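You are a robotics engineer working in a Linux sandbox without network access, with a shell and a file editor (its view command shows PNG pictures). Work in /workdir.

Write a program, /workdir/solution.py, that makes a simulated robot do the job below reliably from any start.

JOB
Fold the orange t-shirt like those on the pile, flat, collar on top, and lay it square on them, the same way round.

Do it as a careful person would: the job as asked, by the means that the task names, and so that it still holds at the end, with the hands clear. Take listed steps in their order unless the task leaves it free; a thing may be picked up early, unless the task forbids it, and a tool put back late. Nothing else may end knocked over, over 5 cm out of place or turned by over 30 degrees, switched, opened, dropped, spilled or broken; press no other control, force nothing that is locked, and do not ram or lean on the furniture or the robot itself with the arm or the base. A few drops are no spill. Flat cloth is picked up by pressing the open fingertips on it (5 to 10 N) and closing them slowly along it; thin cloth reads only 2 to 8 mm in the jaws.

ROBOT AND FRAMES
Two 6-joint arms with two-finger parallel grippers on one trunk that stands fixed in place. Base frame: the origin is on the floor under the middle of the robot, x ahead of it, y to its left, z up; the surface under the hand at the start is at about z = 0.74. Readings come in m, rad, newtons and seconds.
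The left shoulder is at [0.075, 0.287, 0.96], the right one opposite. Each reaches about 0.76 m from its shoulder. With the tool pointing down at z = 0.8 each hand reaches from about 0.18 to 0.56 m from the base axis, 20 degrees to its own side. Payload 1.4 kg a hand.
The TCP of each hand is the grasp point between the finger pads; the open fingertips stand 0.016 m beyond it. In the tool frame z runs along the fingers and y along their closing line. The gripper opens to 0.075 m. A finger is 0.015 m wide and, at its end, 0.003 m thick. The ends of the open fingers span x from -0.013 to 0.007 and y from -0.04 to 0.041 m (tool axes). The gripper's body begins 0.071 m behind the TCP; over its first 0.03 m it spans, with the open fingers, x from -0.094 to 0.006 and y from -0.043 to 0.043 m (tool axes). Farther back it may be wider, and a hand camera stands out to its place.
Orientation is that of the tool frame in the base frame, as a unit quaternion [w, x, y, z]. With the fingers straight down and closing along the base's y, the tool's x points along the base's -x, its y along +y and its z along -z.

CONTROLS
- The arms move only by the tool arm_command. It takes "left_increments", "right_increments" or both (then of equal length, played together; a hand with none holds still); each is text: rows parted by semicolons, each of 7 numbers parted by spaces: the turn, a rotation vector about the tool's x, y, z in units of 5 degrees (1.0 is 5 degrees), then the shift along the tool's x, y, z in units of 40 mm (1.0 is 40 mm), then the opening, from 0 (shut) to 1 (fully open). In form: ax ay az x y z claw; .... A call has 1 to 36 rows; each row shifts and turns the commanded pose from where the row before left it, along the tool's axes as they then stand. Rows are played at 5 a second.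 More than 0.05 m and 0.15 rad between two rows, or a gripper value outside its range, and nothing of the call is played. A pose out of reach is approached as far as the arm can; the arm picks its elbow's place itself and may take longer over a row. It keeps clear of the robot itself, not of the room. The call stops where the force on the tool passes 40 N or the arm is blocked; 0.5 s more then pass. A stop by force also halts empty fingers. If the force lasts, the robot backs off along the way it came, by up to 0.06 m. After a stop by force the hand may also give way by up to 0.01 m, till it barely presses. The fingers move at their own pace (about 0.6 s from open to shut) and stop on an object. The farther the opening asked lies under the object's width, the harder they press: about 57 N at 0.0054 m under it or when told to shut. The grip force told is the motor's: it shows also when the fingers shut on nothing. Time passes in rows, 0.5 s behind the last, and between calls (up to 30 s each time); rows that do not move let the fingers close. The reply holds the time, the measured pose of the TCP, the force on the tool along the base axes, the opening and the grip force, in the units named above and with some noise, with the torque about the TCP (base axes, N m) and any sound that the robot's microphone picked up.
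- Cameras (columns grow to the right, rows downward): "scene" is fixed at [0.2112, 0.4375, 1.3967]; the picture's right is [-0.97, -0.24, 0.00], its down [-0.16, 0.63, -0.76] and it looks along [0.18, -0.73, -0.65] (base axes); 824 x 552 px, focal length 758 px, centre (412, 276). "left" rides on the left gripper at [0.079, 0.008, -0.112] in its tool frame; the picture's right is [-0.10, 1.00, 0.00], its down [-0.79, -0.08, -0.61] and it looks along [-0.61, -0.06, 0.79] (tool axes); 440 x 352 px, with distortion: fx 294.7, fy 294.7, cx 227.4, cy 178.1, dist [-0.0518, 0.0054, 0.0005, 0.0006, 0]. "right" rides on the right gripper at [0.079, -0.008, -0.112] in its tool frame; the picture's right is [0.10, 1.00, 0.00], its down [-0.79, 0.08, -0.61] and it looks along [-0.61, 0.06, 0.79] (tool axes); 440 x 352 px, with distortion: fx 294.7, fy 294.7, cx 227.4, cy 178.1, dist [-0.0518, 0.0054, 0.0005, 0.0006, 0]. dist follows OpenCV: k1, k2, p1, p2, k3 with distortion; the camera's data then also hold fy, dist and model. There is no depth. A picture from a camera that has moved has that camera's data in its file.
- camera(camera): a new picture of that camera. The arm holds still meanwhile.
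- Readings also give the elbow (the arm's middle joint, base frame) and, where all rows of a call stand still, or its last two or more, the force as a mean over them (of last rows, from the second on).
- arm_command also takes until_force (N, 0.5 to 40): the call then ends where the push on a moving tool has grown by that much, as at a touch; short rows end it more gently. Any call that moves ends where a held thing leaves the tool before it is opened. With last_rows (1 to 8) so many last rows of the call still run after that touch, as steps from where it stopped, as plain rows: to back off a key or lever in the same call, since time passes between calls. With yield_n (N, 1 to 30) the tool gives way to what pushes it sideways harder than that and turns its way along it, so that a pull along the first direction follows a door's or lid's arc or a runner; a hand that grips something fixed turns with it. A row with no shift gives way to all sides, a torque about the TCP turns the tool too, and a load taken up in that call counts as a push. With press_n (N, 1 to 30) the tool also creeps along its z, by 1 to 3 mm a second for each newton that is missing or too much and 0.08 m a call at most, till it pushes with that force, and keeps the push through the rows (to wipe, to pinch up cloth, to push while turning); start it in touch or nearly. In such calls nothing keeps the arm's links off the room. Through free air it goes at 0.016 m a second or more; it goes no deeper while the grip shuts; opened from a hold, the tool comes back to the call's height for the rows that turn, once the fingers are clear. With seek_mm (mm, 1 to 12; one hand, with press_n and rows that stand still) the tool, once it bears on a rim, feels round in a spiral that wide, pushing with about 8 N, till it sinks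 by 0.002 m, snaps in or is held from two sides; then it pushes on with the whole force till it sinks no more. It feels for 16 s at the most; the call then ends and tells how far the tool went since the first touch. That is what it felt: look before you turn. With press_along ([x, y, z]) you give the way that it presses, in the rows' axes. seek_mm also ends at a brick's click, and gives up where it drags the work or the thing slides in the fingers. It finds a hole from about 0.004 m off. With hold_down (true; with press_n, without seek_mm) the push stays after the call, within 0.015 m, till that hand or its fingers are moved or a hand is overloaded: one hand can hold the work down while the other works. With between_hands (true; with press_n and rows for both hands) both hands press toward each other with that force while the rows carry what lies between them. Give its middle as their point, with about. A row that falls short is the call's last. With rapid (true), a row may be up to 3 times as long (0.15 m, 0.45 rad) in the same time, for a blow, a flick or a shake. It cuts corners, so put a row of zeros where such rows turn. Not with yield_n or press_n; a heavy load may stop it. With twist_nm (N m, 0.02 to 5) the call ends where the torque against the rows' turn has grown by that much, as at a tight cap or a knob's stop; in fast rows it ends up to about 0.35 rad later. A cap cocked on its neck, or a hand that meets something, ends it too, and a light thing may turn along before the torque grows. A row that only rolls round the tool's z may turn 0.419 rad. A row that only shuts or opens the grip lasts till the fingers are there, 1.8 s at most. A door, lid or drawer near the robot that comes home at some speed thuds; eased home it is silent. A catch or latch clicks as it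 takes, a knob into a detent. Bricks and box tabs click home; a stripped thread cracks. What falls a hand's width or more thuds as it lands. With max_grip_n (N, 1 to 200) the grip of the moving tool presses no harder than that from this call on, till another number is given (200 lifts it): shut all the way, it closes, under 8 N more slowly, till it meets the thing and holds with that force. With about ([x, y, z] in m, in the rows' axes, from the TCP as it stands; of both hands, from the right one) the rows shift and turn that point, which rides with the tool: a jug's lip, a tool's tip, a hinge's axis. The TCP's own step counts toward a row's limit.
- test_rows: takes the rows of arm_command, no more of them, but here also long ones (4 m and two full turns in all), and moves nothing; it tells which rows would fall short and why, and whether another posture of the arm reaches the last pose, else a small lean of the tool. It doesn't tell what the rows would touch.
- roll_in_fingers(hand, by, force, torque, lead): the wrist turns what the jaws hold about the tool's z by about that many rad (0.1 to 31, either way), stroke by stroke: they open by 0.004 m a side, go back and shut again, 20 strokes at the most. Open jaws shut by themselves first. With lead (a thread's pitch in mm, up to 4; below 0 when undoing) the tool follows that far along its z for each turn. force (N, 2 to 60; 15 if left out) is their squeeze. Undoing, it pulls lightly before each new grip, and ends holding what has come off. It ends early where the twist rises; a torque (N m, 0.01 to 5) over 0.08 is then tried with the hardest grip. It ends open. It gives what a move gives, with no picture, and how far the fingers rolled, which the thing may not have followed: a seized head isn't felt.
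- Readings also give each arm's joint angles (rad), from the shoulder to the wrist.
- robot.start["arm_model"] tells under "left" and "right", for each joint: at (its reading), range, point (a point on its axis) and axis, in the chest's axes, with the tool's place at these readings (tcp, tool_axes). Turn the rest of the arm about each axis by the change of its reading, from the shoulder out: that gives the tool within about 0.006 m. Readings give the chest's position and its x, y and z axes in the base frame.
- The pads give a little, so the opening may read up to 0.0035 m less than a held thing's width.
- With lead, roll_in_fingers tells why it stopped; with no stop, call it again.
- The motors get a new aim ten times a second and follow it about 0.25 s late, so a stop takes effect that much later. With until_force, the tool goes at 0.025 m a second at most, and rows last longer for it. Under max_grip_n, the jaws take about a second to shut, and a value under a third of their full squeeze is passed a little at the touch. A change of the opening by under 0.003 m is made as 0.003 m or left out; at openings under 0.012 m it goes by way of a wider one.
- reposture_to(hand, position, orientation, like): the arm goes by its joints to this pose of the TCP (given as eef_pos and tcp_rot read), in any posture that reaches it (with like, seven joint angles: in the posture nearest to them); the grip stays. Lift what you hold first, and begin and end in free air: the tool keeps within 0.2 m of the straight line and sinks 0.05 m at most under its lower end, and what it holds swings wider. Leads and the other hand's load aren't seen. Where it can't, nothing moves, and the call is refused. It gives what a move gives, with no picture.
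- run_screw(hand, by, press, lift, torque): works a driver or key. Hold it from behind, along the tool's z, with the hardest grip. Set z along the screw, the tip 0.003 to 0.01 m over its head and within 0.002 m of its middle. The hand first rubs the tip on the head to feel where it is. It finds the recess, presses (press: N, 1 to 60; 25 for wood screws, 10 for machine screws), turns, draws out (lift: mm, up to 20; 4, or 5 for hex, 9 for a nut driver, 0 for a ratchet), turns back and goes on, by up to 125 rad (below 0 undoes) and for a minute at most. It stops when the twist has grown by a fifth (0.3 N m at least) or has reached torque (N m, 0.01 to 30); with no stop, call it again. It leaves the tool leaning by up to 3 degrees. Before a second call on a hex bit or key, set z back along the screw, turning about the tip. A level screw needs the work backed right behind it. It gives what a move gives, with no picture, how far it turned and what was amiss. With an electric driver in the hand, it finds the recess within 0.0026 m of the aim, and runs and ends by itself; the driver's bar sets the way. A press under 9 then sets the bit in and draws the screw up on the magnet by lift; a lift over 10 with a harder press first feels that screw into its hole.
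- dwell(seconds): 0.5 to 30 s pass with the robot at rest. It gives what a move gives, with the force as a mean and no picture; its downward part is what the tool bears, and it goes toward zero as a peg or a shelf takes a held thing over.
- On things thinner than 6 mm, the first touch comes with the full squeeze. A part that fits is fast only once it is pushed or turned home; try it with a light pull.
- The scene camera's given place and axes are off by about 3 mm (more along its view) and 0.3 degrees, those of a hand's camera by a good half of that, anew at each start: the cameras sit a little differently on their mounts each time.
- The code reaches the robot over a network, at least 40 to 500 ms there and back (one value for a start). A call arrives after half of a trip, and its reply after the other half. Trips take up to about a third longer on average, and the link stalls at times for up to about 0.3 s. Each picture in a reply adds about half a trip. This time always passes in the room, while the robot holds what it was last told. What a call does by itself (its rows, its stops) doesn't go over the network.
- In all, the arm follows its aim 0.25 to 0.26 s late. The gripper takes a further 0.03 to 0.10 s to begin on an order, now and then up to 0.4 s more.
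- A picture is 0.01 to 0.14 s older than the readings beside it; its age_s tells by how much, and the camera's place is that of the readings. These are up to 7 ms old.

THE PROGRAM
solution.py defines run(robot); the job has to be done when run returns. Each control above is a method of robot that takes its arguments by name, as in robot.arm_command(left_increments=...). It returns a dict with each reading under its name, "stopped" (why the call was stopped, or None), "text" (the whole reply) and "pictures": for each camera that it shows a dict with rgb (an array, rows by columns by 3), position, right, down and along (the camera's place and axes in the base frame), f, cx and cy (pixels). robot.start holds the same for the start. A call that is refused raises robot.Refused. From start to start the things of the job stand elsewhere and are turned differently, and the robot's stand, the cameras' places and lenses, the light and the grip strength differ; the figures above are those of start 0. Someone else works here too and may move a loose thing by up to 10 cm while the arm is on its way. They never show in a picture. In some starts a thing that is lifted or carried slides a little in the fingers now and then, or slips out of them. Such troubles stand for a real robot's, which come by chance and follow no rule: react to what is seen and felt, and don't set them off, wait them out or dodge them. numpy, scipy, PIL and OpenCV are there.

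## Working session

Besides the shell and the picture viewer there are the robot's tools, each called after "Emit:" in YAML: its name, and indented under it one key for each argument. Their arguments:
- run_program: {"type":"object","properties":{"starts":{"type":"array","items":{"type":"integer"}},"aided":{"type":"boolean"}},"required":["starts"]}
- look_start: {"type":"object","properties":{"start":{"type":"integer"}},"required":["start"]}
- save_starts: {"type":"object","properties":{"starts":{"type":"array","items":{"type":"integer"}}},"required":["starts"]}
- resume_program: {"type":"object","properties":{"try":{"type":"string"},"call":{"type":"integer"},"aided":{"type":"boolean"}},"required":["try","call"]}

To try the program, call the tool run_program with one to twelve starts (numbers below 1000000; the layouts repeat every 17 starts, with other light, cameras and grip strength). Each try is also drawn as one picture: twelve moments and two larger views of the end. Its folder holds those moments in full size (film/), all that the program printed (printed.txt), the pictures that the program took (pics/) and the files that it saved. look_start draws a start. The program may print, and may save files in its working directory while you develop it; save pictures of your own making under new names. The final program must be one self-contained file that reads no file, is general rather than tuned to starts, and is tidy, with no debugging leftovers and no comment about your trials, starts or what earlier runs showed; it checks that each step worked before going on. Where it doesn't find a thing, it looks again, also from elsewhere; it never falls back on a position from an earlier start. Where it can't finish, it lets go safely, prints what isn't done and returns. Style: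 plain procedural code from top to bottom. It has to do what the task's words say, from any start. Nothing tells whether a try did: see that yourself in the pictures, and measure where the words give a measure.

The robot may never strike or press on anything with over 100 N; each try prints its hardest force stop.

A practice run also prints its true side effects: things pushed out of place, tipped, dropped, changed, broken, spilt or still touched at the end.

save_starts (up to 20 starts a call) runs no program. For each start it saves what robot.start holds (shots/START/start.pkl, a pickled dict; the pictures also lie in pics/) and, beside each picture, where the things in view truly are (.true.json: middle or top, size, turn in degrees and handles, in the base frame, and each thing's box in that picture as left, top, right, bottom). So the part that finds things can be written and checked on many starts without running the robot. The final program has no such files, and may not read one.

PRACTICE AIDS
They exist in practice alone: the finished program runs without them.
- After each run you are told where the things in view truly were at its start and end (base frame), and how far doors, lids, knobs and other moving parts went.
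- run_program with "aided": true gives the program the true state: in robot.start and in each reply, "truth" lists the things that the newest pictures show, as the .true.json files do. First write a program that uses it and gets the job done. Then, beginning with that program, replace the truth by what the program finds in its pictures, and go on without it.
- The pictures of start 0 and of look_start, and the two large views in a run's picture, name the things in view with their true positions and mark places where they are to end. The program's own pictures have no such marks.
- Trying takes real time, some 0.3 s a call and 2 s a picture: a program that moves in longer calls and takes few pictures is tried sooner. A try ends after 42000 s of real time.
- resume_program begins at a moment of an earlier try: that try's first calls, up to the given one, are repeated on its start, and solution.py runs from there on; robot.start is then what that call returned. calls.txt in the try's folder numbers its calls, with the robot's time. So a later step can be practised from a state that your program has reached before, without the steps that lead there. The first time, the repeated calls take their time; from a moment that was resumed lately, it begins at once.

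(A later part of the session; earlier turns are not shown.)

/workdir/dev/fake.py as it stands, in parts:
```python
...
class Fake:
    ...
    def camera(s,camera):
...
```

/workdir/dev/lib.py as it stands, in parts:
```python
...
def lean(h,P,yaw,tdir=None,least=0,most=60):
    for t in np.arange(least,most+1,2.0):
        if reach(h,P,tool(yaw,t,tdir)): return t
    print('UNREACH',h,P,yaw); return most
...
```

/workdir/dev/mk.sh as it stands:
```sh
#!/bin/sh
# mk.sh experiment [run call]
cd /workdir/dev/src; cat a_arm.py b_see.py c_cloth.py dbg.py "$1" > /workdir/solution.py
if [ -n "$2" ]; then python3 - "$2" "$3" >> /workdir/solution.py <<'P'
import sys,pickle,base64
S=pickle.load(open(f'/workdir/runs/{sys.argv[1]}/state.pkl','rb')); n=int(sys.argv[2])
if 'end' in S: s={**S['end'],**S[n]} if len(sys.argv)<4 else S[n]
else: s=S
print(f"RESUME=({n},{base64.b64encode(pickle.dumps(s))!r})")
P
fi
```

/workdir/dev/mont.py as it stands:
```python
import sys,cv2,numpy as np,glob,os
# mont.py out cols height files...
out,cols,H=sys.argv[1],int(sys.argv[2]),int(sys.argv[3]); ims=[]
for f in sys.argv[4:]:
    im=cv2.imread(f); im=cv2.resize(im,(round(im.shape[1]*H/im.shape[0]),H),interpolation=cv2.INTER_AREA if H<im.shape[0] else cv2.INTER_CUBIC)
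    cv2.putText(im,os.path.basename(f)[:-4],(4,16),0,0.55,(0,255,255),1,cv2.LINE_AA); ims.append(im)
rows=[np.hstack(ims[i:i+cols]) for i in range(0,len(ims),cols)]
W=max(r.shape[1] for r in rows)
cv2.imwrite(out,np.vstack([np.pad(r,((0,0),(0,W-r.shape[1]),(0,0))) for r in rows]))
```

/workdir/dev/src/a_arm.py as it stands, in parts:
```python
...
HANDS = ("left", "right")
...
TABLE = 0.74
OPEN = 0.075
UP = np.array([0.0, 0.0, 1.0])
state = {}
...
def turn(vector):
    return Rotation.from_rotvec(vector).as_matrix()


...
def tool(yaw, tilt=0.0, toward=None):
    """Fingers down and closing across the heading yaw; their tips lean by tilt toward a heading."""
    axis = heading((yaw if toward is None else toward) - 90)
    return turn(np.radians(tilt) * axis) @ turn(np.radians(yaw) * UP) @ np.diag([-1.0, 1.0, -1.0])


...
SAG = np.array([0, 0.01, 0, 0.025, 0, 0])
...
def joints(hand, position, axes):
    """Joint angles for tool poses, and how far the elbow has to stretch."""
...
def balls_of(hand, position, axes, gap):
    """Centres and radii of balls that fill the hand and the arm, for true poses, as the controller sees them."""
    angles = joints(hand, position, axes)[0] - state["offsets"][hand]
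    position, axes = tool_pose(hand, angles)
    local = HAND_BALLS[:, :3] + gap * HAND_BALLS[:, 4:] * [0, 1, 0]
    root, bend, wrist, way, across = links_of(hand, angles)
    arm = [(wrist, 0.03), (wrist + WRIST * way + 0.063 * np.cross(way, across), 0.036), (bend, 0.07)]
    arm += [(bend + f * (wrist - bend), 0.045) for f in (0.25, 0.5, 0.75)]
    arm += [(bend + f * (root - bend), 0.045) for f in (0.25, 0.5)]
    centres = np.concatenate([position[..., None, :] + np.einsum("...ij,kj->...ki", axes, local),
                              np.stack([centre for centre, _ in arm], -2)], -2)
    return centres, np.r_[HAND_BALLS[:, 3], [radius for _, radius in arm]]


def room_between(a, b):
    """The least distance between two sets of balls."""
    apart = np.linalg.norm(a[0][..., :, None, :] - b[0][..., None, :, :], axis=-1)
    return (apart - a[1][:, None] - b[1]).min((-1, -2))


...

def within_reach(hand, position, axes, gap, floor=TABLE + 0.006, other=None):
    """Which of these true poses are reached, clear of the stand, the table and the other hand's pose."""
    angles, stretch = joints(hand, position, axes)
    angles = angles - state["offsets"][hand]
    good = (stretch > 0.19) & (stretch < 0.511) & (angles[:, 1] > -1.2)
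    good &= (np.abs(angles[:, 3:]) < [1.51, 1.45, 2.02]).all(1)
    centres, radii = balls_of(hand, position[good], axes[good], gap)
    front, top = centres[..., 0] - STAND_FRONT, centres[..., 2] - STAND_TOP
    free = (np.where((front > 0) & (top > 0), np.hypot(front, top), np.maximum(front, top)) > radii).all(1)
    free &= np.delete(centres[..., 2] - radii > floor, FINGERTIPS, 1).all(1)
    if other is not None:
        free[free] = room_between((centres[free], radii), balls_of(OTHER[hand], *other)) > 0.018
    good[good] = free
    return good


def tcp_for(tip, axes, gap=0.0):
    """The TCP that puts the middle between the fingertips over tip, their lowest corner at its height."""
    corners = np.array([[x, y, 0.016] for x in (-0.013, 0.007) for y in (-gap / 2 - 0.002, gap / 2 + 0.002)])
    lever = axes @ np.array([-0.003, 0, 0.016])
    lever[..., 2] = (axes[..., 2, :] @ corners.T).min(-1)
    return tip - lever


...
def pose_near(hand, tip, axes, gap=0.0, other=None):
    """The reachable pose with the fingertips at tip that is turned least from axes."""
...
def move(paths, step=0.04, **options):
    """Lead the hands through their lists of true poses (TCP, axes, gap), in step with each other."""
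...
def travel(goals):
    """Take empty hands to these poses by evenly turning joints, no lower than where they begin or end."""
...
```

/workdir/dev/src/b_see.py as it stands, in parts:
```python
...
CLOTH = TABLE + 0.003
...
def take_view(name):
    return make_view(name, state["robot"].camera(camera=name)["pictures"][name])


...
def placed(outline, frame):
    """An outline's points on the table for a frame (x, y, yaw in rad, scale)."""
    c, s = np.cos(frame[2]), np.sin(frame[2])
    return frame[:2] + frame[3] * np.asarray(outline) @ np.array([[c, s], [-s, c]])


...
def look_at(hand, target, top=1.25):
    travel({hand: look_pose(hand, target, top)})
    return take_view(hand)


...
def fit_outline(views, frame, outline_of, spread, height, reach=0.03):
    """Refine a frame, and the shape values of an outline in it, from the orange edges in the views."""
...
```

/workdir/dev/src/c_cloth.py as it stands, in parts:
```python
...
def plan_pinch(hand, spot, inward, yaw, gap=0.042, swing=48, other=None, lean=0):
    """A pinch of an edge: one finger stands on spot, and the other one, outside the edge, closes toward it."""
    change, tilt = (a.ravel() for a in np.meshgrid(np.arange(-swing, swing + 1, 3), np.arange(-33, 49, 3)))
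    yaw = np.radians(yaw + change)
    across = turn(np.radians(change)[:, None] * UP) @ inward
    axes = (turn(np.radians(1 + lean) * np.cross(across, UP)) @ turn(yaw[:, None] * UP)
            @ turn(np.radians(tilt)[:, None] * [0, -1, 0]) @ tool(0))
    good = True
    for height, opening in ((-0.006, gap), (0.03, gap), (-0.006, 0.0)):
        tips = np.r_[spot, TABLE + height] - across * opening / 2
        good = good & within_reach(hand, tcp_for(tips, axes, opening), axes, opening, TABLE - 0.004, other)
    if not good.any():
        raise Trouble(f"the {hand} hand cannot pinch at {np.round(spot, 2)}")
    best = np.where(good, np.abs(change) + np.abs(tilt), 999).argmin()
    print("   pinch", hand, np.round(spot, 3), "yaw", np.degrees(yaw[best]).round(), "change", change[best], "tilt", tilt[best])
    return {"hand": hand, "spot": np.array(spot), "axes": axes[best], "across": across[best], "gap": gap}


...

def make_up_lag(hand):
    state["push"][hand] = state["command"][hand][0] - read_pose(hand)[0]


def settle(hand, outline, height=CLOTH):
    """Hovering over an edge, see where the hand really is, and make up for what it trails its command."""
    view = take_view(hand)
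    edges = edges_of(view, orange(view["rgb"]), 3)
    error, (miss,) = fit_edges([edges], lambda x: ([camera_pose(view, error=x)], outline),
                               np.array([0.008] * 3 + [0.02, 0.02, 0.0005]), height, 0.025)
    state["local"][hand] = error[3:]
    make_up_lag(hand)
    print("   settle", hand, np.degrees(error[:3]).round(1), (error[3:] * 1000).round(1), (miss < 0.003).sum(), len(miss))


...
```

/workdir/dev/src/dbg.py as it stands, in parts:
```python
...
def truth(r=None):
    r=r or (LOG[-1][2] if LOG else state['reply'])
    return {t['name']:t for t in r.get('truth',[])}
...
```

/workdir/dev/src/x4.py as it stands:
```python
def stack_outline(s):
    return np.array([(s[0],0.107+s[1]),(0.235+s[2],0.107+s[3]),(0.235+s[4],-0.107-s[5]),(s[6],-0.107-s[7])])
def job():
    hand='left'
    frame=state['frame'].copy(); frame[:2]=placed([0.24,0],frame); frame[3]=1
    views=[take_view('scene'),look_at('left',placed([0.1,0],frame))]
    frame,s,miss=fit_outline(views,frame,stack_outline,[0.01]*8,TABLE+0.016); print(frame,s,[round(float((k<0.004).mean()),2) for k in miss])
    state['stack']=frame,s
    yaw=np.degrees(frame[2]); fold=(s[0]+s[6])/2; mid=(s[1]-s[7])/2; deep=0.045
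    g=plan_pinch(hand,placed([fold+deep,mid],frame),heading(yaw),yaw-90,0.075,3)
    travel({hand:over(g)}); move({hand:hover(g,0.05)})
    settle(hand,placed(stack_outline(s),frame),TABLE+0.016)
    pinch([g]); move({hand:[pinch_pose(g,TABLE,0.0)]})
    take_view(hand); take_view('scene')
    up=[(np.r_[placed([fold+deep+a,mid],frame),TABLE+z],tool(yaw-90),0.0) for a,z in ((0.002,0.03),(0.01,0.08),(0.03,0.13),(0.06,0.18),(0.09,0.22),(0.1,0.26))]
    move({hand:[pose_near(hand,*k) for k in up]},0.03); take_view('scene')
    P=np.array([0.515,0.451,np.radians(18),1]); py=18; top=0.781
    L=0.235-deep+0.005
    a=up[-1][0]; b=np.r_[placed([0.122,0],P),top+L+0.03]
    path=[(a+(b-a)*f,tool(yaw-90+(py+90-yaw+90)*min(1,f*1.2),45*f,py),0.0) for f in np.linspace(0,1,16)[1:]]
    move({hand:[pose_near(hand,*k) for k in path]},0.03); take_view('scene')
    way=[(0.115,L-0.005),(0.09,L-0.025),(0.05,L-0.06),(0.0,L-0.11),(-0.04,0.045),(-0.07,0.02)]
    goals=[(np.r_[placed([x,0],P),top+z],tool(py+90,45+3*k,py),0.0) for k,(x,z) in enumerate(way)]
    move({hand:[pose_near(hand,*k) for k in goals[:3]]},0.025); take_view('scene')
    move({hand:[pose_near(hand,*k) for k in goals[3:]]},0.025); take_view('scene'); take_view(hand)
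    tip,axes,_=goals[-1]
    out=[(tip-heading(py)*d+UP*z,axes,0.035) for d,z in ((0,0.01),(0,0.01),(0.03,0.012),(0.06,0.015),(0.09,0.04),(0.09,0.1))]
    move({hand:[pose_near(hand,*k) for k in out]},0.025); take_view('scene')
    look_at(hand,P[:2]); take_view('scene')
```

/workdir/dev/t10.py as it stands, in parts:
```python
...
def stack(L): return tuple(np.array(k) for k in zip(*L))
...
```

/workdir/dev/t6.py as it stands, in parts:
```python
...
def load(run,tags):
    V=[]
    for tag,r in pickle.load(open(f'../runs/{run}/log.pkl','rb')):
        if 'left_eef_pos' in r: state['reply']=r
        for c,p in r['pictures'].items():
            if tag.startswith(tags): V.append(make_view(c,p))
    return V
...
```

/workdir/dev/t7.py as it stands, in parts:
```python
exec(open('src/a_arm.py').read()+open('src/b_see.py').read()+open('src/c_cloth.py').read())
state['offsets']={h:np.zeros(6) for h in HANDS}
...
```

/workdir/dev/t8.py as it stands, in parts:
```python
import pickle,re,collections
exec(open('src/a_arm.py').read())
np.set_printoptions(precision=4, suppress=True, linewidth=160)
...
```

View /tmp/m.png

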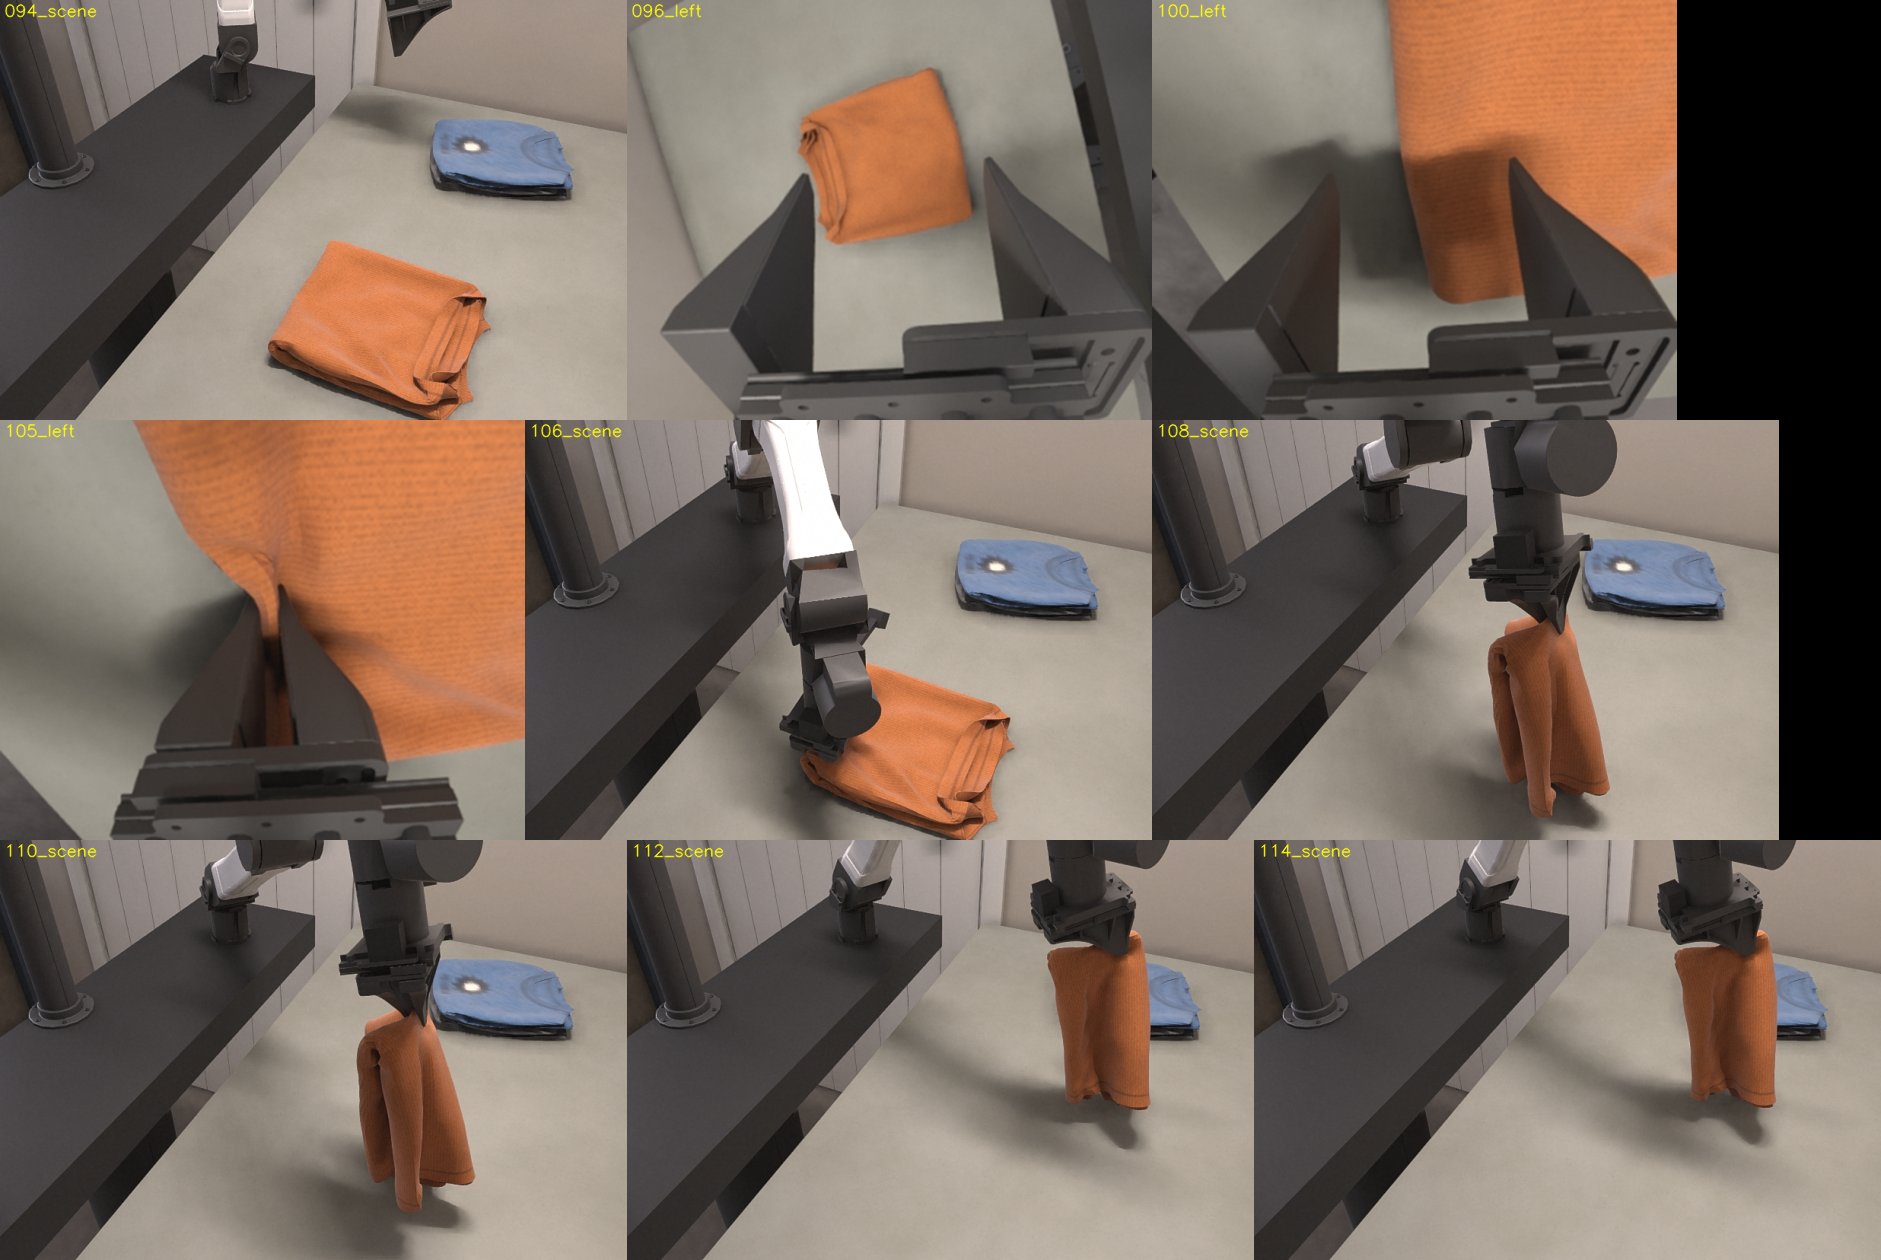

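```bash
cd /workdir/dev; python3 - <<'E'
p='src/a_arm.py'; s=open(p).read()
s=s.replace('''    angles = joints(hand, position, axes)[0] - state["offsets"][hand]
    position, axes = tool_pose''','''    angles = joints(hand, position - state["local"][hand], axes)[0] - state["offsets"][hand]
    position, axes = tool_pose''')
s=s.replace('''    angles, stretch = joints(hand, position, axes)
    angles = angles - state["offsets"][hand]
''','''    angles, stretch = joints(hand, position - state["local"][hand], axes)
    angles = angles - state["offsets"][hand]
''')
open(p,'w').write(s)
p='src/c_cloth.py'; s=open(p).read()
s=s.replace("def settle(hand, outline, height=CLOTH):","def settle(hand, outline, height=CLOTH, spread=0.02):").replace("[0.02, 0.02, 0.0005]","[spread, spread, 0.0005]")
open(p,'w').write(s)
p='src/x4.py'; s=open(p).read()
s=s.replace("    settle(hand,placed(stack_outline(s),frame),TABLE+0.016)\n","    make_up_lag(hand)\n").replace("deep=0.045","deep=0.035")
s=s.replace("    views=[take_view('scene'),look_at('left',placed([0.1,0],frame))]\n    frame,s,miss=fit_outline(views,frame,stack_outline,[0.01]*8,TABLE+0.016); print(frame,s,[round(float((k<0.004).mean()),2) for k in miss])\n","    frame,s=np.array([0.3189,0.0025,-0.0138,1]),np.zeros(8)\n")
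s=s.replace("for k in path]},0.03); take_view","for k in path]},0.03) or 1/0; take_view").replace("for k in up]},0.03);","for k in up]},0.03) or 1/0;")
open(p,'w').write(s)
E
python3 - <<'E'
import pickle,numpy as np,sys
sys.path.insert(0,'/workdir/dev/src')
L=pickle.load(open('/workdir/runs/012_start15/log.pkl','rb'))
for n,t,r in L:
    if n in (83,85,87): print(n,r['left_joint angles'],r['left_eef_pos'])
E
```

```text
83 [0.771, 0.997, 0.0, 0.304, 1.468, 1.585, -0.805] [0.4573, -0.0386, 0.9925]
85 [0.738, 0.925, 0.0, 0.375, 1.464, 1.63, -0.728] [0.4621, -0.0132, 1.0085]
87 [0.456, 0.557, 0.0, 1.087, 1.365, 1.82, -2.032] [0.5057, 0.1702, 1.0051]
```

```bash
cd /workdir/dev; python3 - <<'E'
p='src/a_arm.py'; s=open(p).read()
s=s.replace("floor=TABLE + 0.006, other=None):","floor=TABLE + 0.006, other=None, longest=0.503):").replace("(stretch < 0.511)","(stretch < longest)")
open(p,'w').write(s)
p='src/c_cloth.py'; s=open(p).read()
s=s.replace("TABLE - 0.004, other)","TABLE - 0.004, other, 0.511)")
open(p,'w').write(s)
p='src/x4.py'; s=open(p).read()
s=s.replace("tool(yaw-90),0.0) for a,z in ((0.002,0.03),(0.01,0.08),(0.03,0.13),(0.06,0.18),(0.09,0.22),(0.1,0.26))]","tool(yaw-90),0.0) for a,z in ((0.002,0.03),(0.01,0.08),(0.025,0.13),(0.04,0.18),(0.055,0.22),(0.06,0.25))]")
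open(p,'w').write(s)
E
./mk.sh x4.py 011_start15 71; python3 fake.py 15 2>&1 | cut -c1-100 | tail -3
```

```text
[92] travel<look_at t=38.3 w=0 n=30 l tip=[0.476 0.054 1.096] err=[   9. -359.    2.] F=[-1.  0.  0.
[93] look_at camera {'camera': 'left'} w=0
[94]  camera {'camera': 'scene'} w=0
```

Emit:
resume_program:
  try: "011_start15"
  call: 71
  aided: true

```text
start 15: the program ran to its end; ended at 164 s after 21 calls; force stops 0; side effects: none; picture: runs/013_start15/film.png
truly, at the start (base frame, m): orange t-shirt middle [0.493, -0.005, 0.742], its own corners (two of the hem, then the upper outer ends) [[0.231, -0.184, 0.742], [0.236, 0.181, 0.743], [0.624, 0.267, 0.743], [0.616, -0.282, 0.743]], the middle of its top edge [0.717, -0.009, 0.742], 100% lying open; folded blue t-shirt middle [0.515, 0.451, 0.771], turned -72.0 degrees; folded grey t-shirt middle [0.517, 0.458, 0.75], turned -74.0 degrees
truly, at the end (base frame, m): orange t-shirt middle [0.573, 0.453, 0.805], its own corners (two of the hem, then the upper outer ends) [[0.637, 0.455, 0.783], [0.582, 0.377, 0.786], [0.623, 0.507, 0.804], [0.596, 0.443, 0.785]], the middle of its top edge [0.652, 0.463, 0.761], 21% lying open; folded blue t-shirt middle [0.515, 0.451, 0.771], turned -72.0 degrees; folded grey t-shirt middle [0.517, 0.458, 0.75], turned -74.0 degrees
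   pinch left [0.354 0.002] yaw -91.0 change 0 tilt 0
[72] travel t=128.9 w=4 n=14 l tip=[ 0.316 -0.009  0.811] err=[-5. -1.  1.] F=[-2.  2. -0.] gap=0.075 gf=0
[73]  t=130.1 w=4 n=2 l tip=[ 0.316 -0.009  0.793] err=[-4. -1.  3.] F=[-0. -1.  2.] gap=0.075 gf=0
[74] pinch t=131.7 w=13 n=4 l tip=[ 0.319 -0.004  0.744] err=[-6.  2. 11.] F=[-4.  0. 19.] gap=0.0745 gf=0
   touch left 4.2 0.004
[75] pinch t=134.1 w=47 n=8 l tip=[ 0.353 -0.003  0.745] err=[-9.  3.  9.] F=[-4. -0. 16.] gap=0.0043 gf=11
[76]  t=135.0 w=62 n=1 l tip=[ 0.352 -0.004  0.747] err=[-6.  4.  3.] F=[-0. -2.  8.] gap=0.0043 gf=11
[77]  camera {'camera': 'left'} w=67
[78]  camera {'camera': 'scene'} w=75
[79]  t=138.8 w=112 n=11 l tip=[ 0.413 -0.01   0.992] err=[-5. -2. -4.] F=[ 3. -5.  1.] gap=0.004 gf=10
[80]  camera {'camera': 'scene'} w=115
[81]  t=146.4 w=183 n=32 l tip=[0.632 0.487 1.023] err=[-6. -2. -6.] F=[-5. -2. -2.] gap=0.004 gf=9
[82]  camera {'camera': 'scene'} w=186
[83]  t=149.0 w=208 n=7 l tip=[0.562 0.463 0.929] err=[ -5.  -3. -10.] F=[ 2.  2. -1.] gap=0.004 gf=9
[84]  camera {'camera': 'scene'} w=211
[85]  t=151.8 w=241 n=8 l tip=[0.451 0.431 0.811] err=[-2.  1. -2.] F=[1. 1. 2.] gap=0.004 gf=10
[86]  camera {'camera': 'scene'} w=246
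[87]  camera {'camera': 'left'} w=252
[88]  t=155.6 w=278 n=11 l tip=[0.37  0.401 0.914] err=[ 1. -2.  2.] F=[-0.  1. -1.] gap=0.035 gf=0
[89]  camera {'camera': 'scene'} w=279
[90] travel<look_at t=162.6 w=282 n=29 l tip=[0.471 0.411 1.086] err=[ 1. -3. -1.] F=[-2.  1. -2.] gap=0.075 gf=0
[91] look_at camera {'camera': 'left'} w=283
[92]  camera {'camera': 'scene'} w=284
```

```bash
cd /workdir/runs/013_start15; python3 ../../dev/mont.py /tmp/m.png 3 400 $(ls pics/*.png | head -10 | sed 2d)
```

```text
(no output)
```

View /tmp/m.png

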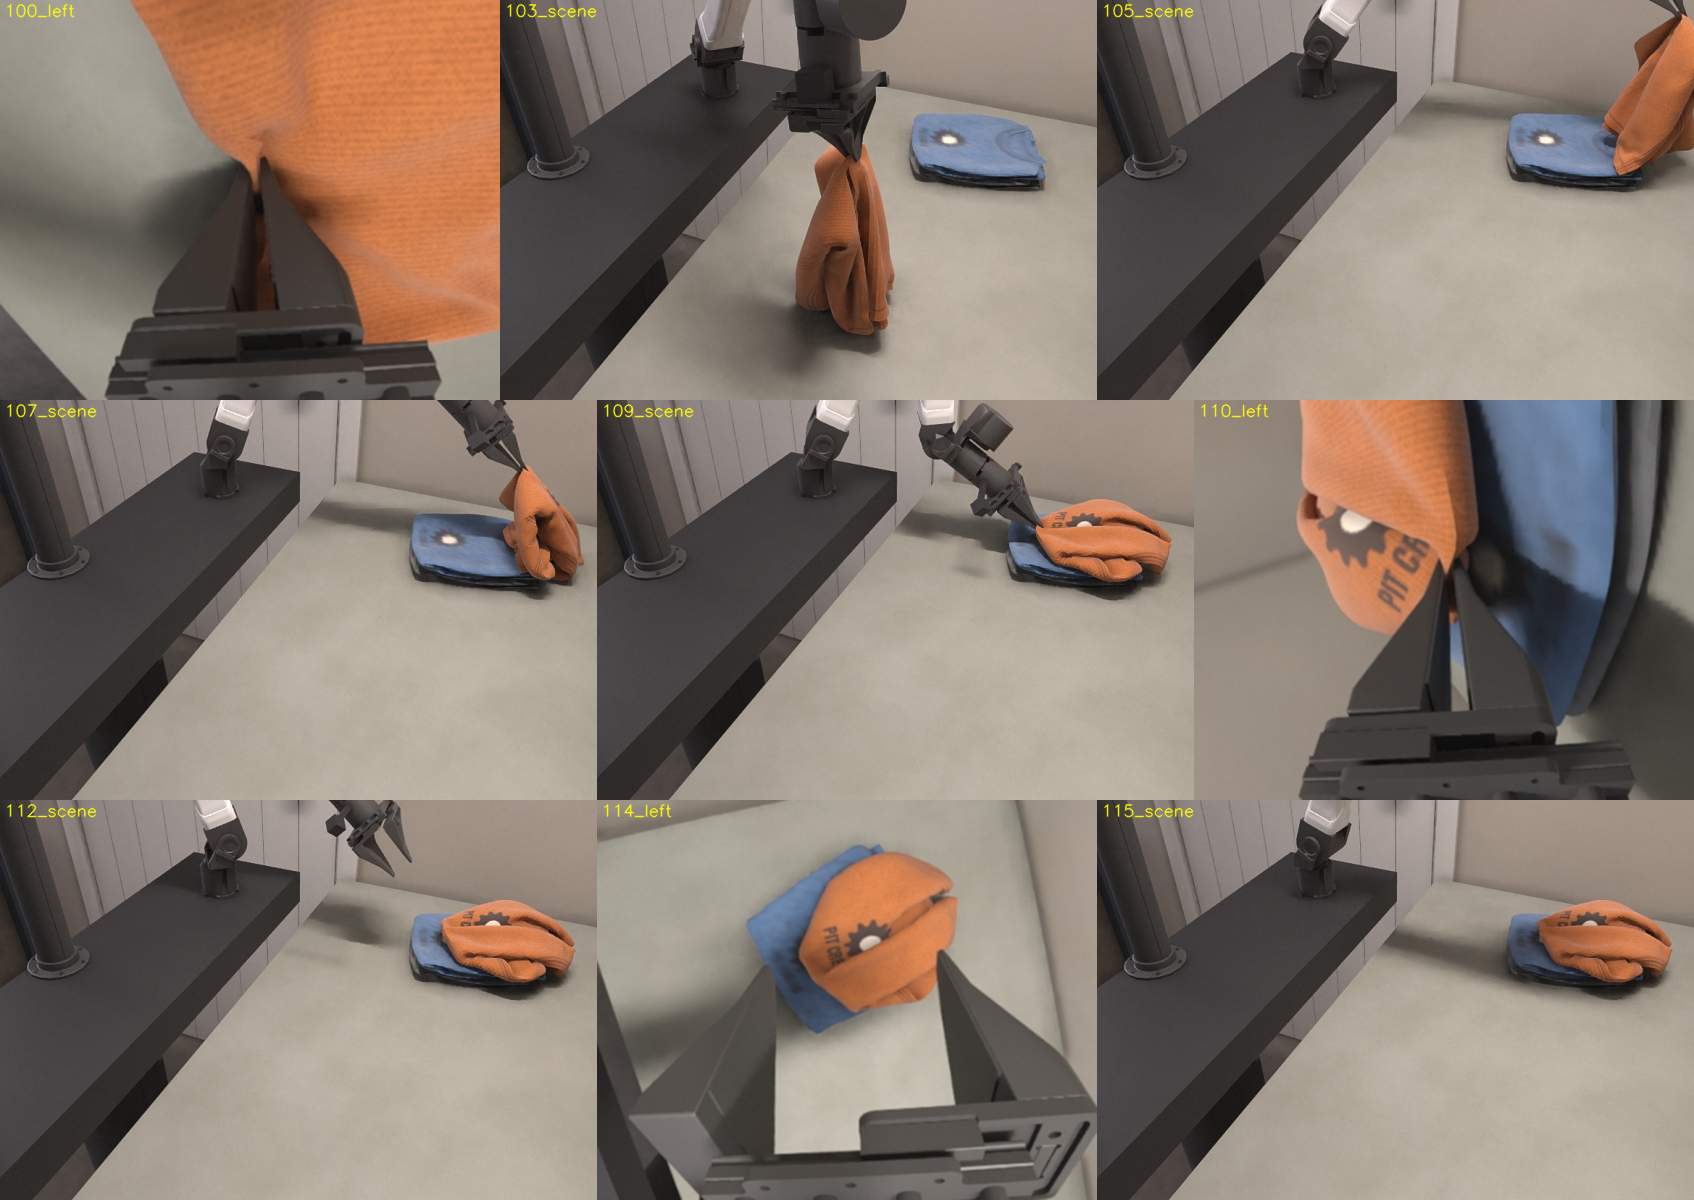

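```bash
cd /workdir/dev; cat > src/x5.py <<'E'
def show():
    take_view('scene')
    for k,t in truth().items():
        if 'folded' in k: print('   ',k,{a:b for a,b in t.items() if a in('middle','turn','turn_deg','turned','size')} )
def job():
    hand='left'
    P=np.array([0.515,0.451,np.radians(18),1]); py=18
    print(truth(state['robot'].camera(camera='scene')))
    axes=tool(py+90)   # camera side leads toward -y
    def at(across,z): return pose_near(hand,np.r_[placed([0,across],P),z],axes,OPEN)
    travel({hand:at(0.15,0.85)}); move({hand:[at(0.15,0.8),at(0.15,0.752)]}); show(); take_view(hand)
    move({hand:[at(y,0.752) for y in (0.12,0.09,0.06)]},0.02); show(); take_view(hand)
    move({hand:[at(y,0.752) for y in (0.03,0.0,-0.03)]},0.02); show()
    move({hand:[at(0.0,0.76),at(0.0,0.86)]}); show()
E
./mk.sh x5.py 011_start15 71; python3 fake.py 15 2>&1 | cut -c1-150 | tail -4
```

```text
[82]  t=9.9 w=0 n=4 l tip=[0.467 0.069 0.844] err=[ -55. -384.   -9.] F=[-1.  0.  0.] gap=0.075 gf=0
[83] show camera {'camera': 'scene'} w=0
    folded blue t-shirt {'size': [0.215, 0.244, 0.021]}
    folded grey t-shirt {'size': [0.215, 0.244, 0.021]}
```

Emit:
resume_program:
  try: "011_start15"
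  call: 71
  aided: true

```text
start 15: the program ran to its end; ended at 139 s after 12 calls; force stops 0; side effects: tee pile was pushed out of place; picture: runs/014_start15/film.png
truly, at the start (base frame, m): orange t-shirt middle [0.493, -0.005, 0.742], its own corners (two of the hem, then the upper outer ends) [[0.231, -0.184, 0.742], [0.236, 0.181, 0.743], [0.624, 0.267, 0.743], [0.616, -0.282, 0.743]], the middle of its top edge [0.717, -0.009, 0.742], 100% lying open; folded blue t-shirt middle [0.515, 0.451, 0.771], turned -72.0 degrees; folded grey t-shirt middle [0.517, 0.458, 0.75], turned -74.0 degrees
truly, at the end (base frame, m): orange t-shirt middle [0.433, 0.002, 0.751], its own corners (two of the hem, then the upper outer ends) [[0.554, -0.033, 0.746], [0.556, 0.046, 0.746], [0.445, -0.045, 0.753], [0.453, 0.053, 0.753]], the middle of its top edge [0.556, 0.003, 0.742], 28% lying open; folded grey t-shirt middle [0.582, 0.342, 0.75], turned -59.0 degrees; folded blue t-shirt middle [0.586, 0.319, 0.771], turned -63.0 degrees
[72]  camera {'camera': 'scene'} w=2
{'orange t-shirt': {'name': 'orange t-shirt', 'centre': [0.433, 0.002, 0.751], 'corners': [[0.329, -0.099, 0.762], [0.545, -0.101, 0.748], [0.55, 0.099, 0.744], [0.329, 0.105, 0.762]], 'top_z': 0.782, 'own_corners': [[0.554, -0.033, 0.746], [0.556, 0.046, 0.746], [0.445, -0.045, 0.753], [0.453, 0.053, 0.753]], 'lies_open': 0.28, 'neck': [0.556, 0.003, 0.742]}, 'folded blue t-shirt': {'name': 'folded blue t-shirt', 'centre': [0.515, 0.451, 0.771], 'size': [0.215, 0.244, 0.021], 'yaw': -72.0, 'tilt': 0, 'foot_top_z': [0.761, 0.781]}, 'folded grey t-shirt': {'name': 'folded grey t-shirt', 'centre': [0.517, 0.458, 0.75], 'size': [0.215, 0.244, 0.021], 'yaw': -74.0,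 'tilt': 0, 'foot_top_z': [0.738, 0.762]}}
[73] travel t=129.2 w=4 n=12 l tip=[0.475 0.588 0.858] err=[ -4. -11.   6.] F=[ 3.  2. -2.] gap=0.075 gf=0
   !! ['the left forearm leant on something, up to 22 N', 'stopped in row 12 (left hand): the arm was blocked; the commanded pose is now the measured one']
[74]  t=130.4 w=5 n=4 l tip=[0.475 0.589 0.852] err=[ -6. -10. 102.] F=[ 0. -1. -0.] gap=0.075 gf=0
   !! ['the left forearm leant on something, up to 13 N', 'stopped in row 3 (left hand): the arm was blocked; the commanded pose is now the measured one']
[75] show camera {'camera': 'scene'} w=6
    folded blue t-shirt {'size': [0.215, 0.244, 0.021]}
    folded grey t-shirt {'size': [0.215, 0.244, 0.021]}
[76]  camera {'camera': 'left'} w=6
[77]  t=134.0 w=9 n=10 l tip=[0.507 0.527 0.759] err=[-1. 15.  7.] F=[-2.  6.  8.] gap=0.075 gf=0
[78] show camera {'camera': 'scene'} w=10
    folded grey t-shirt {'size': [0.215, 0.244, 0.021]}
    folded blue t-shirt {'size': [0.215, 0.244, 0.021]}
[79]  camera {'camera': 'left'} w=11
[80]  t=136.8 w=14 n=6 l tip=[0.535 0.44  0.758] err=[-1. 16.  6.] F=[0. 6. 8.] gap=0.075 gf=0
[81] show camera {'camera': 'scene'} w=16
    folded grey t-shirt {'size': [0.215, 0.244, 0.021]}
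    folded blue t-shirt {'size': [0.215, 0.244, 0.021]}
[82]  t=138.8 w=18 n=4 l tip=[0.531 0.458 0.86 ] err=[ 4.  5. -1.] F=[ 0.  1. -1.] gap=0.075 gf=0
[83] show camera {'camera': 'scene'} w=18
    folded grey t-shirt {'size': [0.215, 0.244, 0.021]}
    folded blue t-shirt {'size': [0.215, 0.244, 0.021]}
```

```bash
cd /workdir/runs/014_start15; python3 ../../dev/mont.py /tmp/m.png 3 400 $(ls pics/*.png | tail -6); python3 - <<'E'
import pickle
for n,t,r in pickle.load(open('log.pkl','rb')):
    if 'truth' in r and 'show' in t: print(n,[(k['name'][7:11],k['centre'],k['yaw'],k['tilt']) for k in r['truth'] if 'yaw' in k])
E
```

```text
75 [('blue', [0.515, 0.451, 0.771], -72.0, 0), ('grey', [0.517, 0.458, 0.75], -74.0, 0)]
78 [('grey', [0.538, 0.42, 0.75], -70.0, 0), ('blue', [0.538, 0.408, 0.771], -72.0, 0)]
81 [('grey', [0.581, 0.345, 0.75], -60.0, 0), ('blue', [0.585, 0.323, 0.771], -64.0, 0)]
83 [('grey', [0.582, 0.342, 0.75], -59.0, 0), ('blue', [0.586, 0.319, 0.771], -63.0, 0)]
```

View /tmp/m.png

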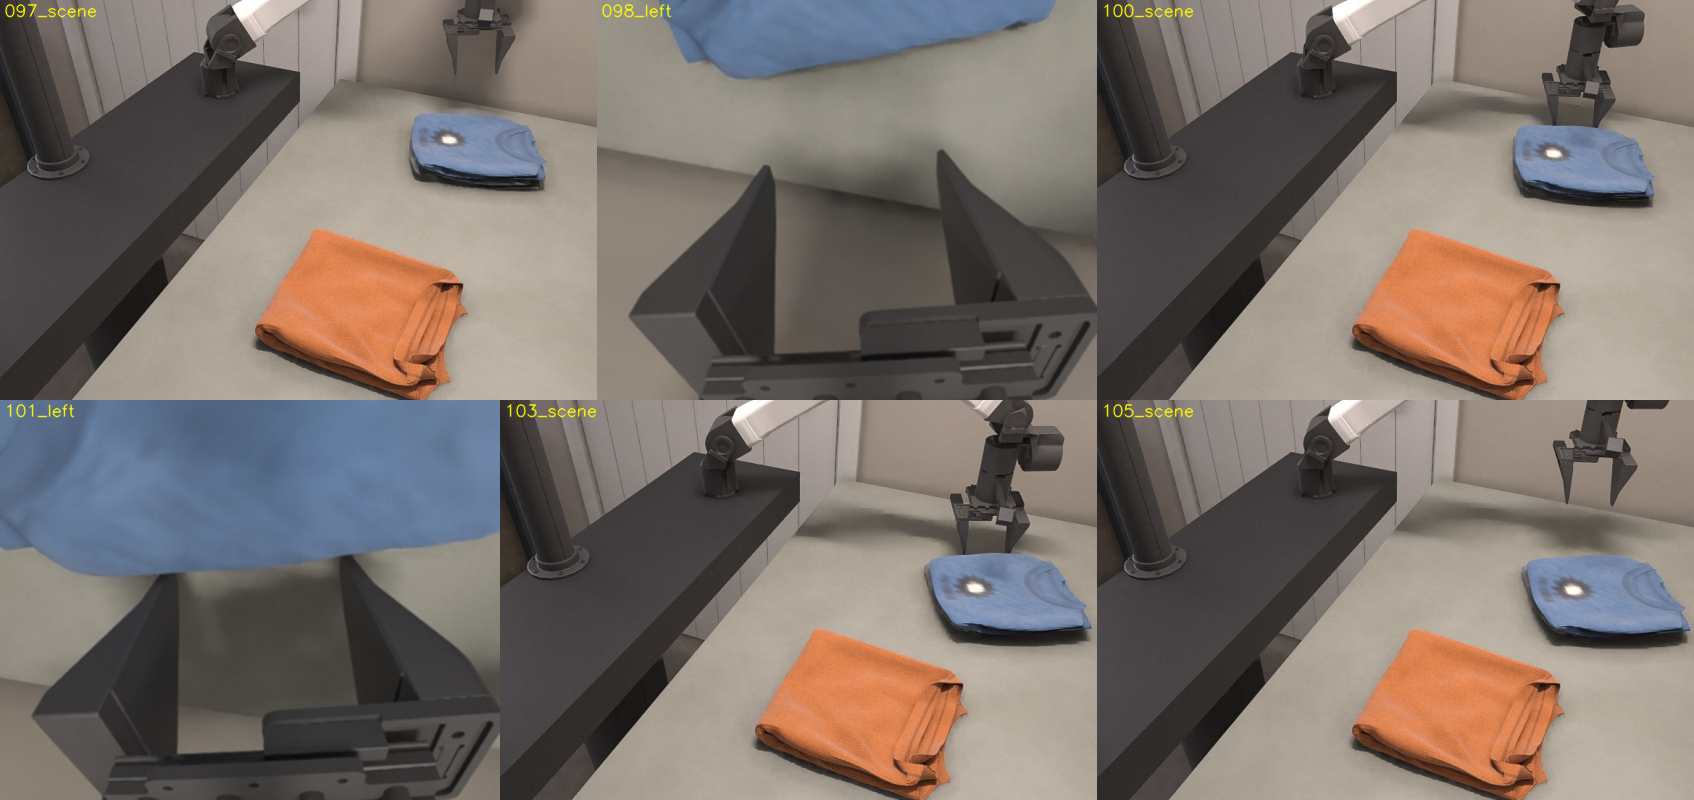

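```bash
cd /workdir/dev; cat >> src/dbg.py <<'E'
def show(cam='scene'):
    take_view(cam); print('    ',[(k['name'][7:11],k['centre'],k['yaw']+90,k['tilt']) for k in truth().values() if 'yaw' in k], [(k['corners'],k['top_z']) for k in truth().values() if 'corners' in k])
E
cat > src/x5.py <<'E'
def job():
    hand='left'
    def at(x,y,yaw,z): return pose_near(hand,np.array([x,y,z]),tool(yaw),OPEN)
    A=np.array([0.515,0.451,18]); B=np.array([0.42,0.25,0])
    travel({hand:at(*A,0.85)}); move({hand:[at(*A,0.8)]*2}); make_up_lag(hand)
    move({hand:[at(*A,z) for z in (0.79,0.78,0.772)]}); show(); take_view(hand)
    for f0,f1 in ((0,0.3),(0.3,1)):
        move({hand:[at(*(A+(B-A)*f),0.772) for f in np.linspace(f0,f1,5)[1:]]},0.02); show()
    move({hand:[at(*B,0.8),at(*B,0.86)]}); show()
E
./mk.sh x5.py 011_start15 71; python3 fake.py 15 2>&1 | cut -c1-150 | tail -4
```

```text
     [('blue', [0.515, 0.451, 0.771], 18.0, 0), ('grey', [0.517, 0.458, 0.75], 16.0, 0)] [([[0.231, -0.184, 0.742], [0.616, -0.282, 0.743], [0.624, 0.
[81]  t=11.4 w=0 n=3 l tip=[0.506 0.241 0.837] err=[   9. -386.  -21.] F=[-1.  0.  0.] gap=0.075 gf=0
[82] show camera {'camera': 'scene'} w=0
     [('blue', [0.515, 0.451, 0.771], 18.0, 0), ('grey', [0.517, 0.458, 0.75], 16.0, 0)] [([[0.231, -0.184, 0.742], [0.616, -0.282, 0.743], [0.624, 0.
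```

Emit:
resume_program:
  try: "011_start15"
  call: 71
  aided: true

```text
start 15: the program ran to its end; ended at 138 s after 11 calls; force stops 0; side effects: tee pile was pushed out of place; picture: runs/015_start15/film.png
truly, at the start (base frame, m): orange t-shirt middle [0.493, -0.005, 0.742], its own corners (two of the hem, then the upper outer ends) [[0.231, -0.184, 0.742], [0.236, 0.181, 0.743], [0.624, 0.267, 0.743], [0.616, -0.282, 0.743]], the middle of its top edge [0.717, -0.009, 0.742], 100% lying open; folded blue t-shirt middle [0.515, 0.451, 0.771], turned -72.0 degrees; folded grey t-shirt middle [0.517, 0.458, 0.75], turned -74.0 degrees
truly, at the end (base frame, m): orange t-shirt middle [0.433, 0.002, 0.751], its own corners (two of the hem, then the upper outer ends) [[0.554, -0.033, 0.746], [0.556, 0.046, 0.746], [0.445, -0.045, 0.753], [0.453, 0.053, 0.753]], the middle of its top edge [0.556, 0.003, 0.742], 28% lying open; folded blue t-shirt middle [0.431, 0.269, 0.771], turned -91.0 degrees; folded grey t-shirt middle [0.432, 0.27, 0.75], turned -92.0 degrees
[72] travel t=127.3 w=2 n=6 l tip=[0.527 0.449 0.854] err=[ 0. -2.  2.] F=[-5. -1. -1.] gap=0.075 gf=0
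[73]  t=128.9 w=2 n=3 l tip=[0.523 0.451 0.805] err=[-4. -1.  3.] F=[-2. -2.  2.] gap=0.075 gf=0
[74]  t=130.3 w=3 n=3 l tip=[0.526 0.452 0.777] err=[-4. -1.  7.] F=[1. 0. 7.] gap=0.075 gf=0
[75] show camera {'camera': 'scene'} w=4
     [('blue', [0.515, 0.451, 0.769], 18.0, 0), ('grey', [0.517, 0.458, 0.75], 16.0, 0)] [([[0.329, -0.099, 0.762], [0.545, -0.101, 0.748], [0.55, 0.099, 0.744], [0.329, 0.105, 0.762]], 0.782)]
[76]  camera {'camera': 'left'} w=5
[77]  t=132.7 w=7 n=4 l tip=[0.505 0.398 0.775] err=[3. 7. 6.] F=[ 3.  4. 12.] gap=0.0747 gf=0
[78] show camera {'camera': 'scene'} w=8
     [('blue', [0.496, 0.407, 0.768], 13.0, 0), ('grey', [0.499, 0.415, 0.75], 11.0, 0)] [([[0.329, -0.099, 0.762], [0.545, -0.101, 0.748], [0.55, 0.099, 0.744], [0.329, 0.105, 0.762]], 0.782)]
[79]  t=135.5 w=11 n=8 l tip=[0.438 0.253 0.775] err=[3. 6. 6.] F=[3. 4. 9.] gap=0.0745 gf=0
[80] show camera {'camera': 'scene'} w=12
     [('blue', [0.432, 0.27, 0.768], -1.0, 0), ('grey', [0.432, 0.271, 0.75], -2.0, 0)] [([[0.329, -0.099, 0.762], [0.545, -0.101, 0.748], [0.55, 0.099, 0.744], [0.329, 0.105, 0.762]], 0.782)]
[81]  t=137.2 w=13 n=3 l tip=[0.439 0.247 0.851] err=[ 5.  1. -4.] F=[ 0. -1. -1.] gap=0.075 gf=0
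[82] show camera {'camera': 'scene'} w=14
     [('blue', [0.431, 0.269, 0.771], -1.0, 0), ('grey', [0.432, 0.27, 0.75], -2.0, 0)] [([[0.329, -0.099, 0.762], [0.545, -0.101, 0.748], [0.55, 0.099, 0.744], [0.329, 0.105, 0.762]], 0.782)]
```

```bash
cd /workdir/dev; cat > env.py <<'E'
import sys,pickle,numpy as np
for f in ('a_arm','b_see','c_cloth'): exec(open(f'/workdir/dev/src/{f}.py').read())
np.set_printoptions(precision=3,suppress=True,linewidth=170)
state.update(offsets={h:SAG.copy() for h in HANDS},local={h:np.zeros(3) for h in HANDS},push={h:np.zeros(3) for h in HANDS})
E
cat > t11.py <<'E'
from env import *
def cands(hand,tip,yaw0,gap,wy,wt,wl,lean0=0,maxlean=40,n=250,floor=TABLE-0.004):
    y,t,l=(a.ravel() for a in np.meshgrid(np.arange(-60,61,10),np.arange(-50,71,7.5),np.arange(-maxlean,maxlean+1,5)))
    R=turn(np.radians(yaw0+y)[:,None]*UP)@turn(np.radians(l+lean0)[:,None]*[1,0,0])@turn(np.radians(t)[:,None]*[0,-1,0])@tool(0)
    P=tcp_for(np.array(tip),R,gap); ok=within_reach(hand,P,R,gap,floor,None,0.508)
    c=(y*wy)**2+(t*wt)**2+(l*wl)**2; i=np.flatnonzero(ok); i=i[np.argsort(c[i])][:n]
    return P[i],R[i],c[i],np.c_[y,t,l+lean0][i]
def best(L,R_,yaws=(0,0),gap=0.06,w=(1,0.7,3),lean=(0,0),maxlean=10,margin=0.02):
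    a=cands('left',L,yaws[0],gap,*w,lean[0],maxlean); b=cands('right',R_,yaws[1],gap,*w,lean[1],maxlean)
    if not len(a[0]) or not len(b[0]): return 'unreachable',len(a[0]),len(b[0])
    A=balls_of('left',a[0],a[1],gap); B=balls_of('right',b[0],b[1],gap)
    room=np.stack([room_between((A[0][k],A[1]),B) for k in range(len(a[0]))]); c=np.where(room>margin,a[2][:,None]+b[2],1e9); i,j=np.unravel_index(c.argmin(),c.shape)
    return ('none',room.max().round(3)) if c[i,j]>1e8 else (a[3][i].tolist(),b[3][j].tolist(),room[i,j].round(3))
if __name__=='__main__':
  for xn in (0.27,0.33):
    for y in (-0.1,0,0.1):
        for sp in (0.18,0.2):
            print(xn,y,sp,'Rnear',best([xn+sp,y,.74],[xn,y,.74]),'Lnear',best([xn,y,.74],[xn+sp,y,.74]))
E
python3 t11.py
```

```text
0.27 -0.1 0.18 Rnear ([-20.0, 17.5, -5.0], [-30.0, 2.5, 0.0], np.float64(0.021)) Lnear ([0.0, 2.5, 0.0], [0.0, -5.0, 0.0], np.float64(0.023))
0.27 -0.1 0.2 Rnear ([-30.0, 25.0, -5.0], [-20.0, 2.5, 0.0], np.float64(0.021)) Lnear ([0.0, 2.5, 0.0], [0.0, 2.5, 0.0], np.float64(0.022))
0.27 0 0.18 Rnear ([10.0, -5.0, -5.0], [0.0, 2.5, 0.0], np.float64(0.022)) Lnear ([0.0, 2.5, 0.0], [-10.0, -5.0, 5.0], np.float64(0.022))
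0.27 0 0.2 Rnear ([0.0, 2.5, -5.0], [0.0, 2.5, 0.0], np.float64(0.022)) Lnear ([0.0, 2.5, 0.0], [0.0, 2.5, 5.0], np.float64(0.022))
0.27 0.1 0.18 Rnear ([0.0, -5.0, 0.0], [0.0, 2.5, 0.0], np.float64(0.023)) Lnear ([20.0, 2.5, 0.0], [30.0, 17.5, 5.0], np.float64(0.023))
0.27 0.1 0.2 Rnear ([0.0, 2.5, 0.0], [0.0, 2.5, 0.0], np.float64(0.022)) Lnear ([20.0, 2.5, 0.0], [30.0, 25.0, 5.0], np.float64(0.021))
0.33 -0.1 0.18 Rnear ([-10.0, 32.5, 0.0], [0.0, 32.5, 5.0], np.float64(0.022)) Lnear ([0.0, 17.5, 0.0], [0.0, 10.0, 0.0], np.float64(0.022))
0.33 -0.1 0.2 Rnear ([0.0, 32.5, -5.0], [0.0, 32.5, 0.0], np.float64(0.028)) Lnear ([0.0, 10.0, 0.0], [0.0, 10.0, 0.0], np.float64(0.021))
0.33 0 0.18 Rnear ([0.0, 17.5, 0.0], [0.0, 25.0, 0.0], np.float64(0.022)) Lnear ([0.0, 25.0, 0.0], [0.0, 17.5, 0.0], np.float64(0.022))
0.33 0 0.2 Rnear ([0.0, 17.5, -5.0], [0.0, 17.5, 0.0], np.float64(0.02)) Lnear ([0.0, 17.5, 0.0], [0.0, 17.5, 5.0], np.float64(0.02))
0.33 0.1 0.18 Rnear ([0.0, 10.0, 0.0], [0.0, 17.5, 0.0], np.float64(0.022)) Lnear ([0.0, 32.5, 0.0], [10.0, 32.5, 5.0], np.float64(0.022))
0.33 0.1 0.2 Rnear ([0.0, 10.0, 0.0], [0.0, 10.0, 0.0], np.float64(0.021)) Lnear ([0.0, 32.5, 0.0], [0.0, 32.5, 5.0], np.float64(0.028))
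```

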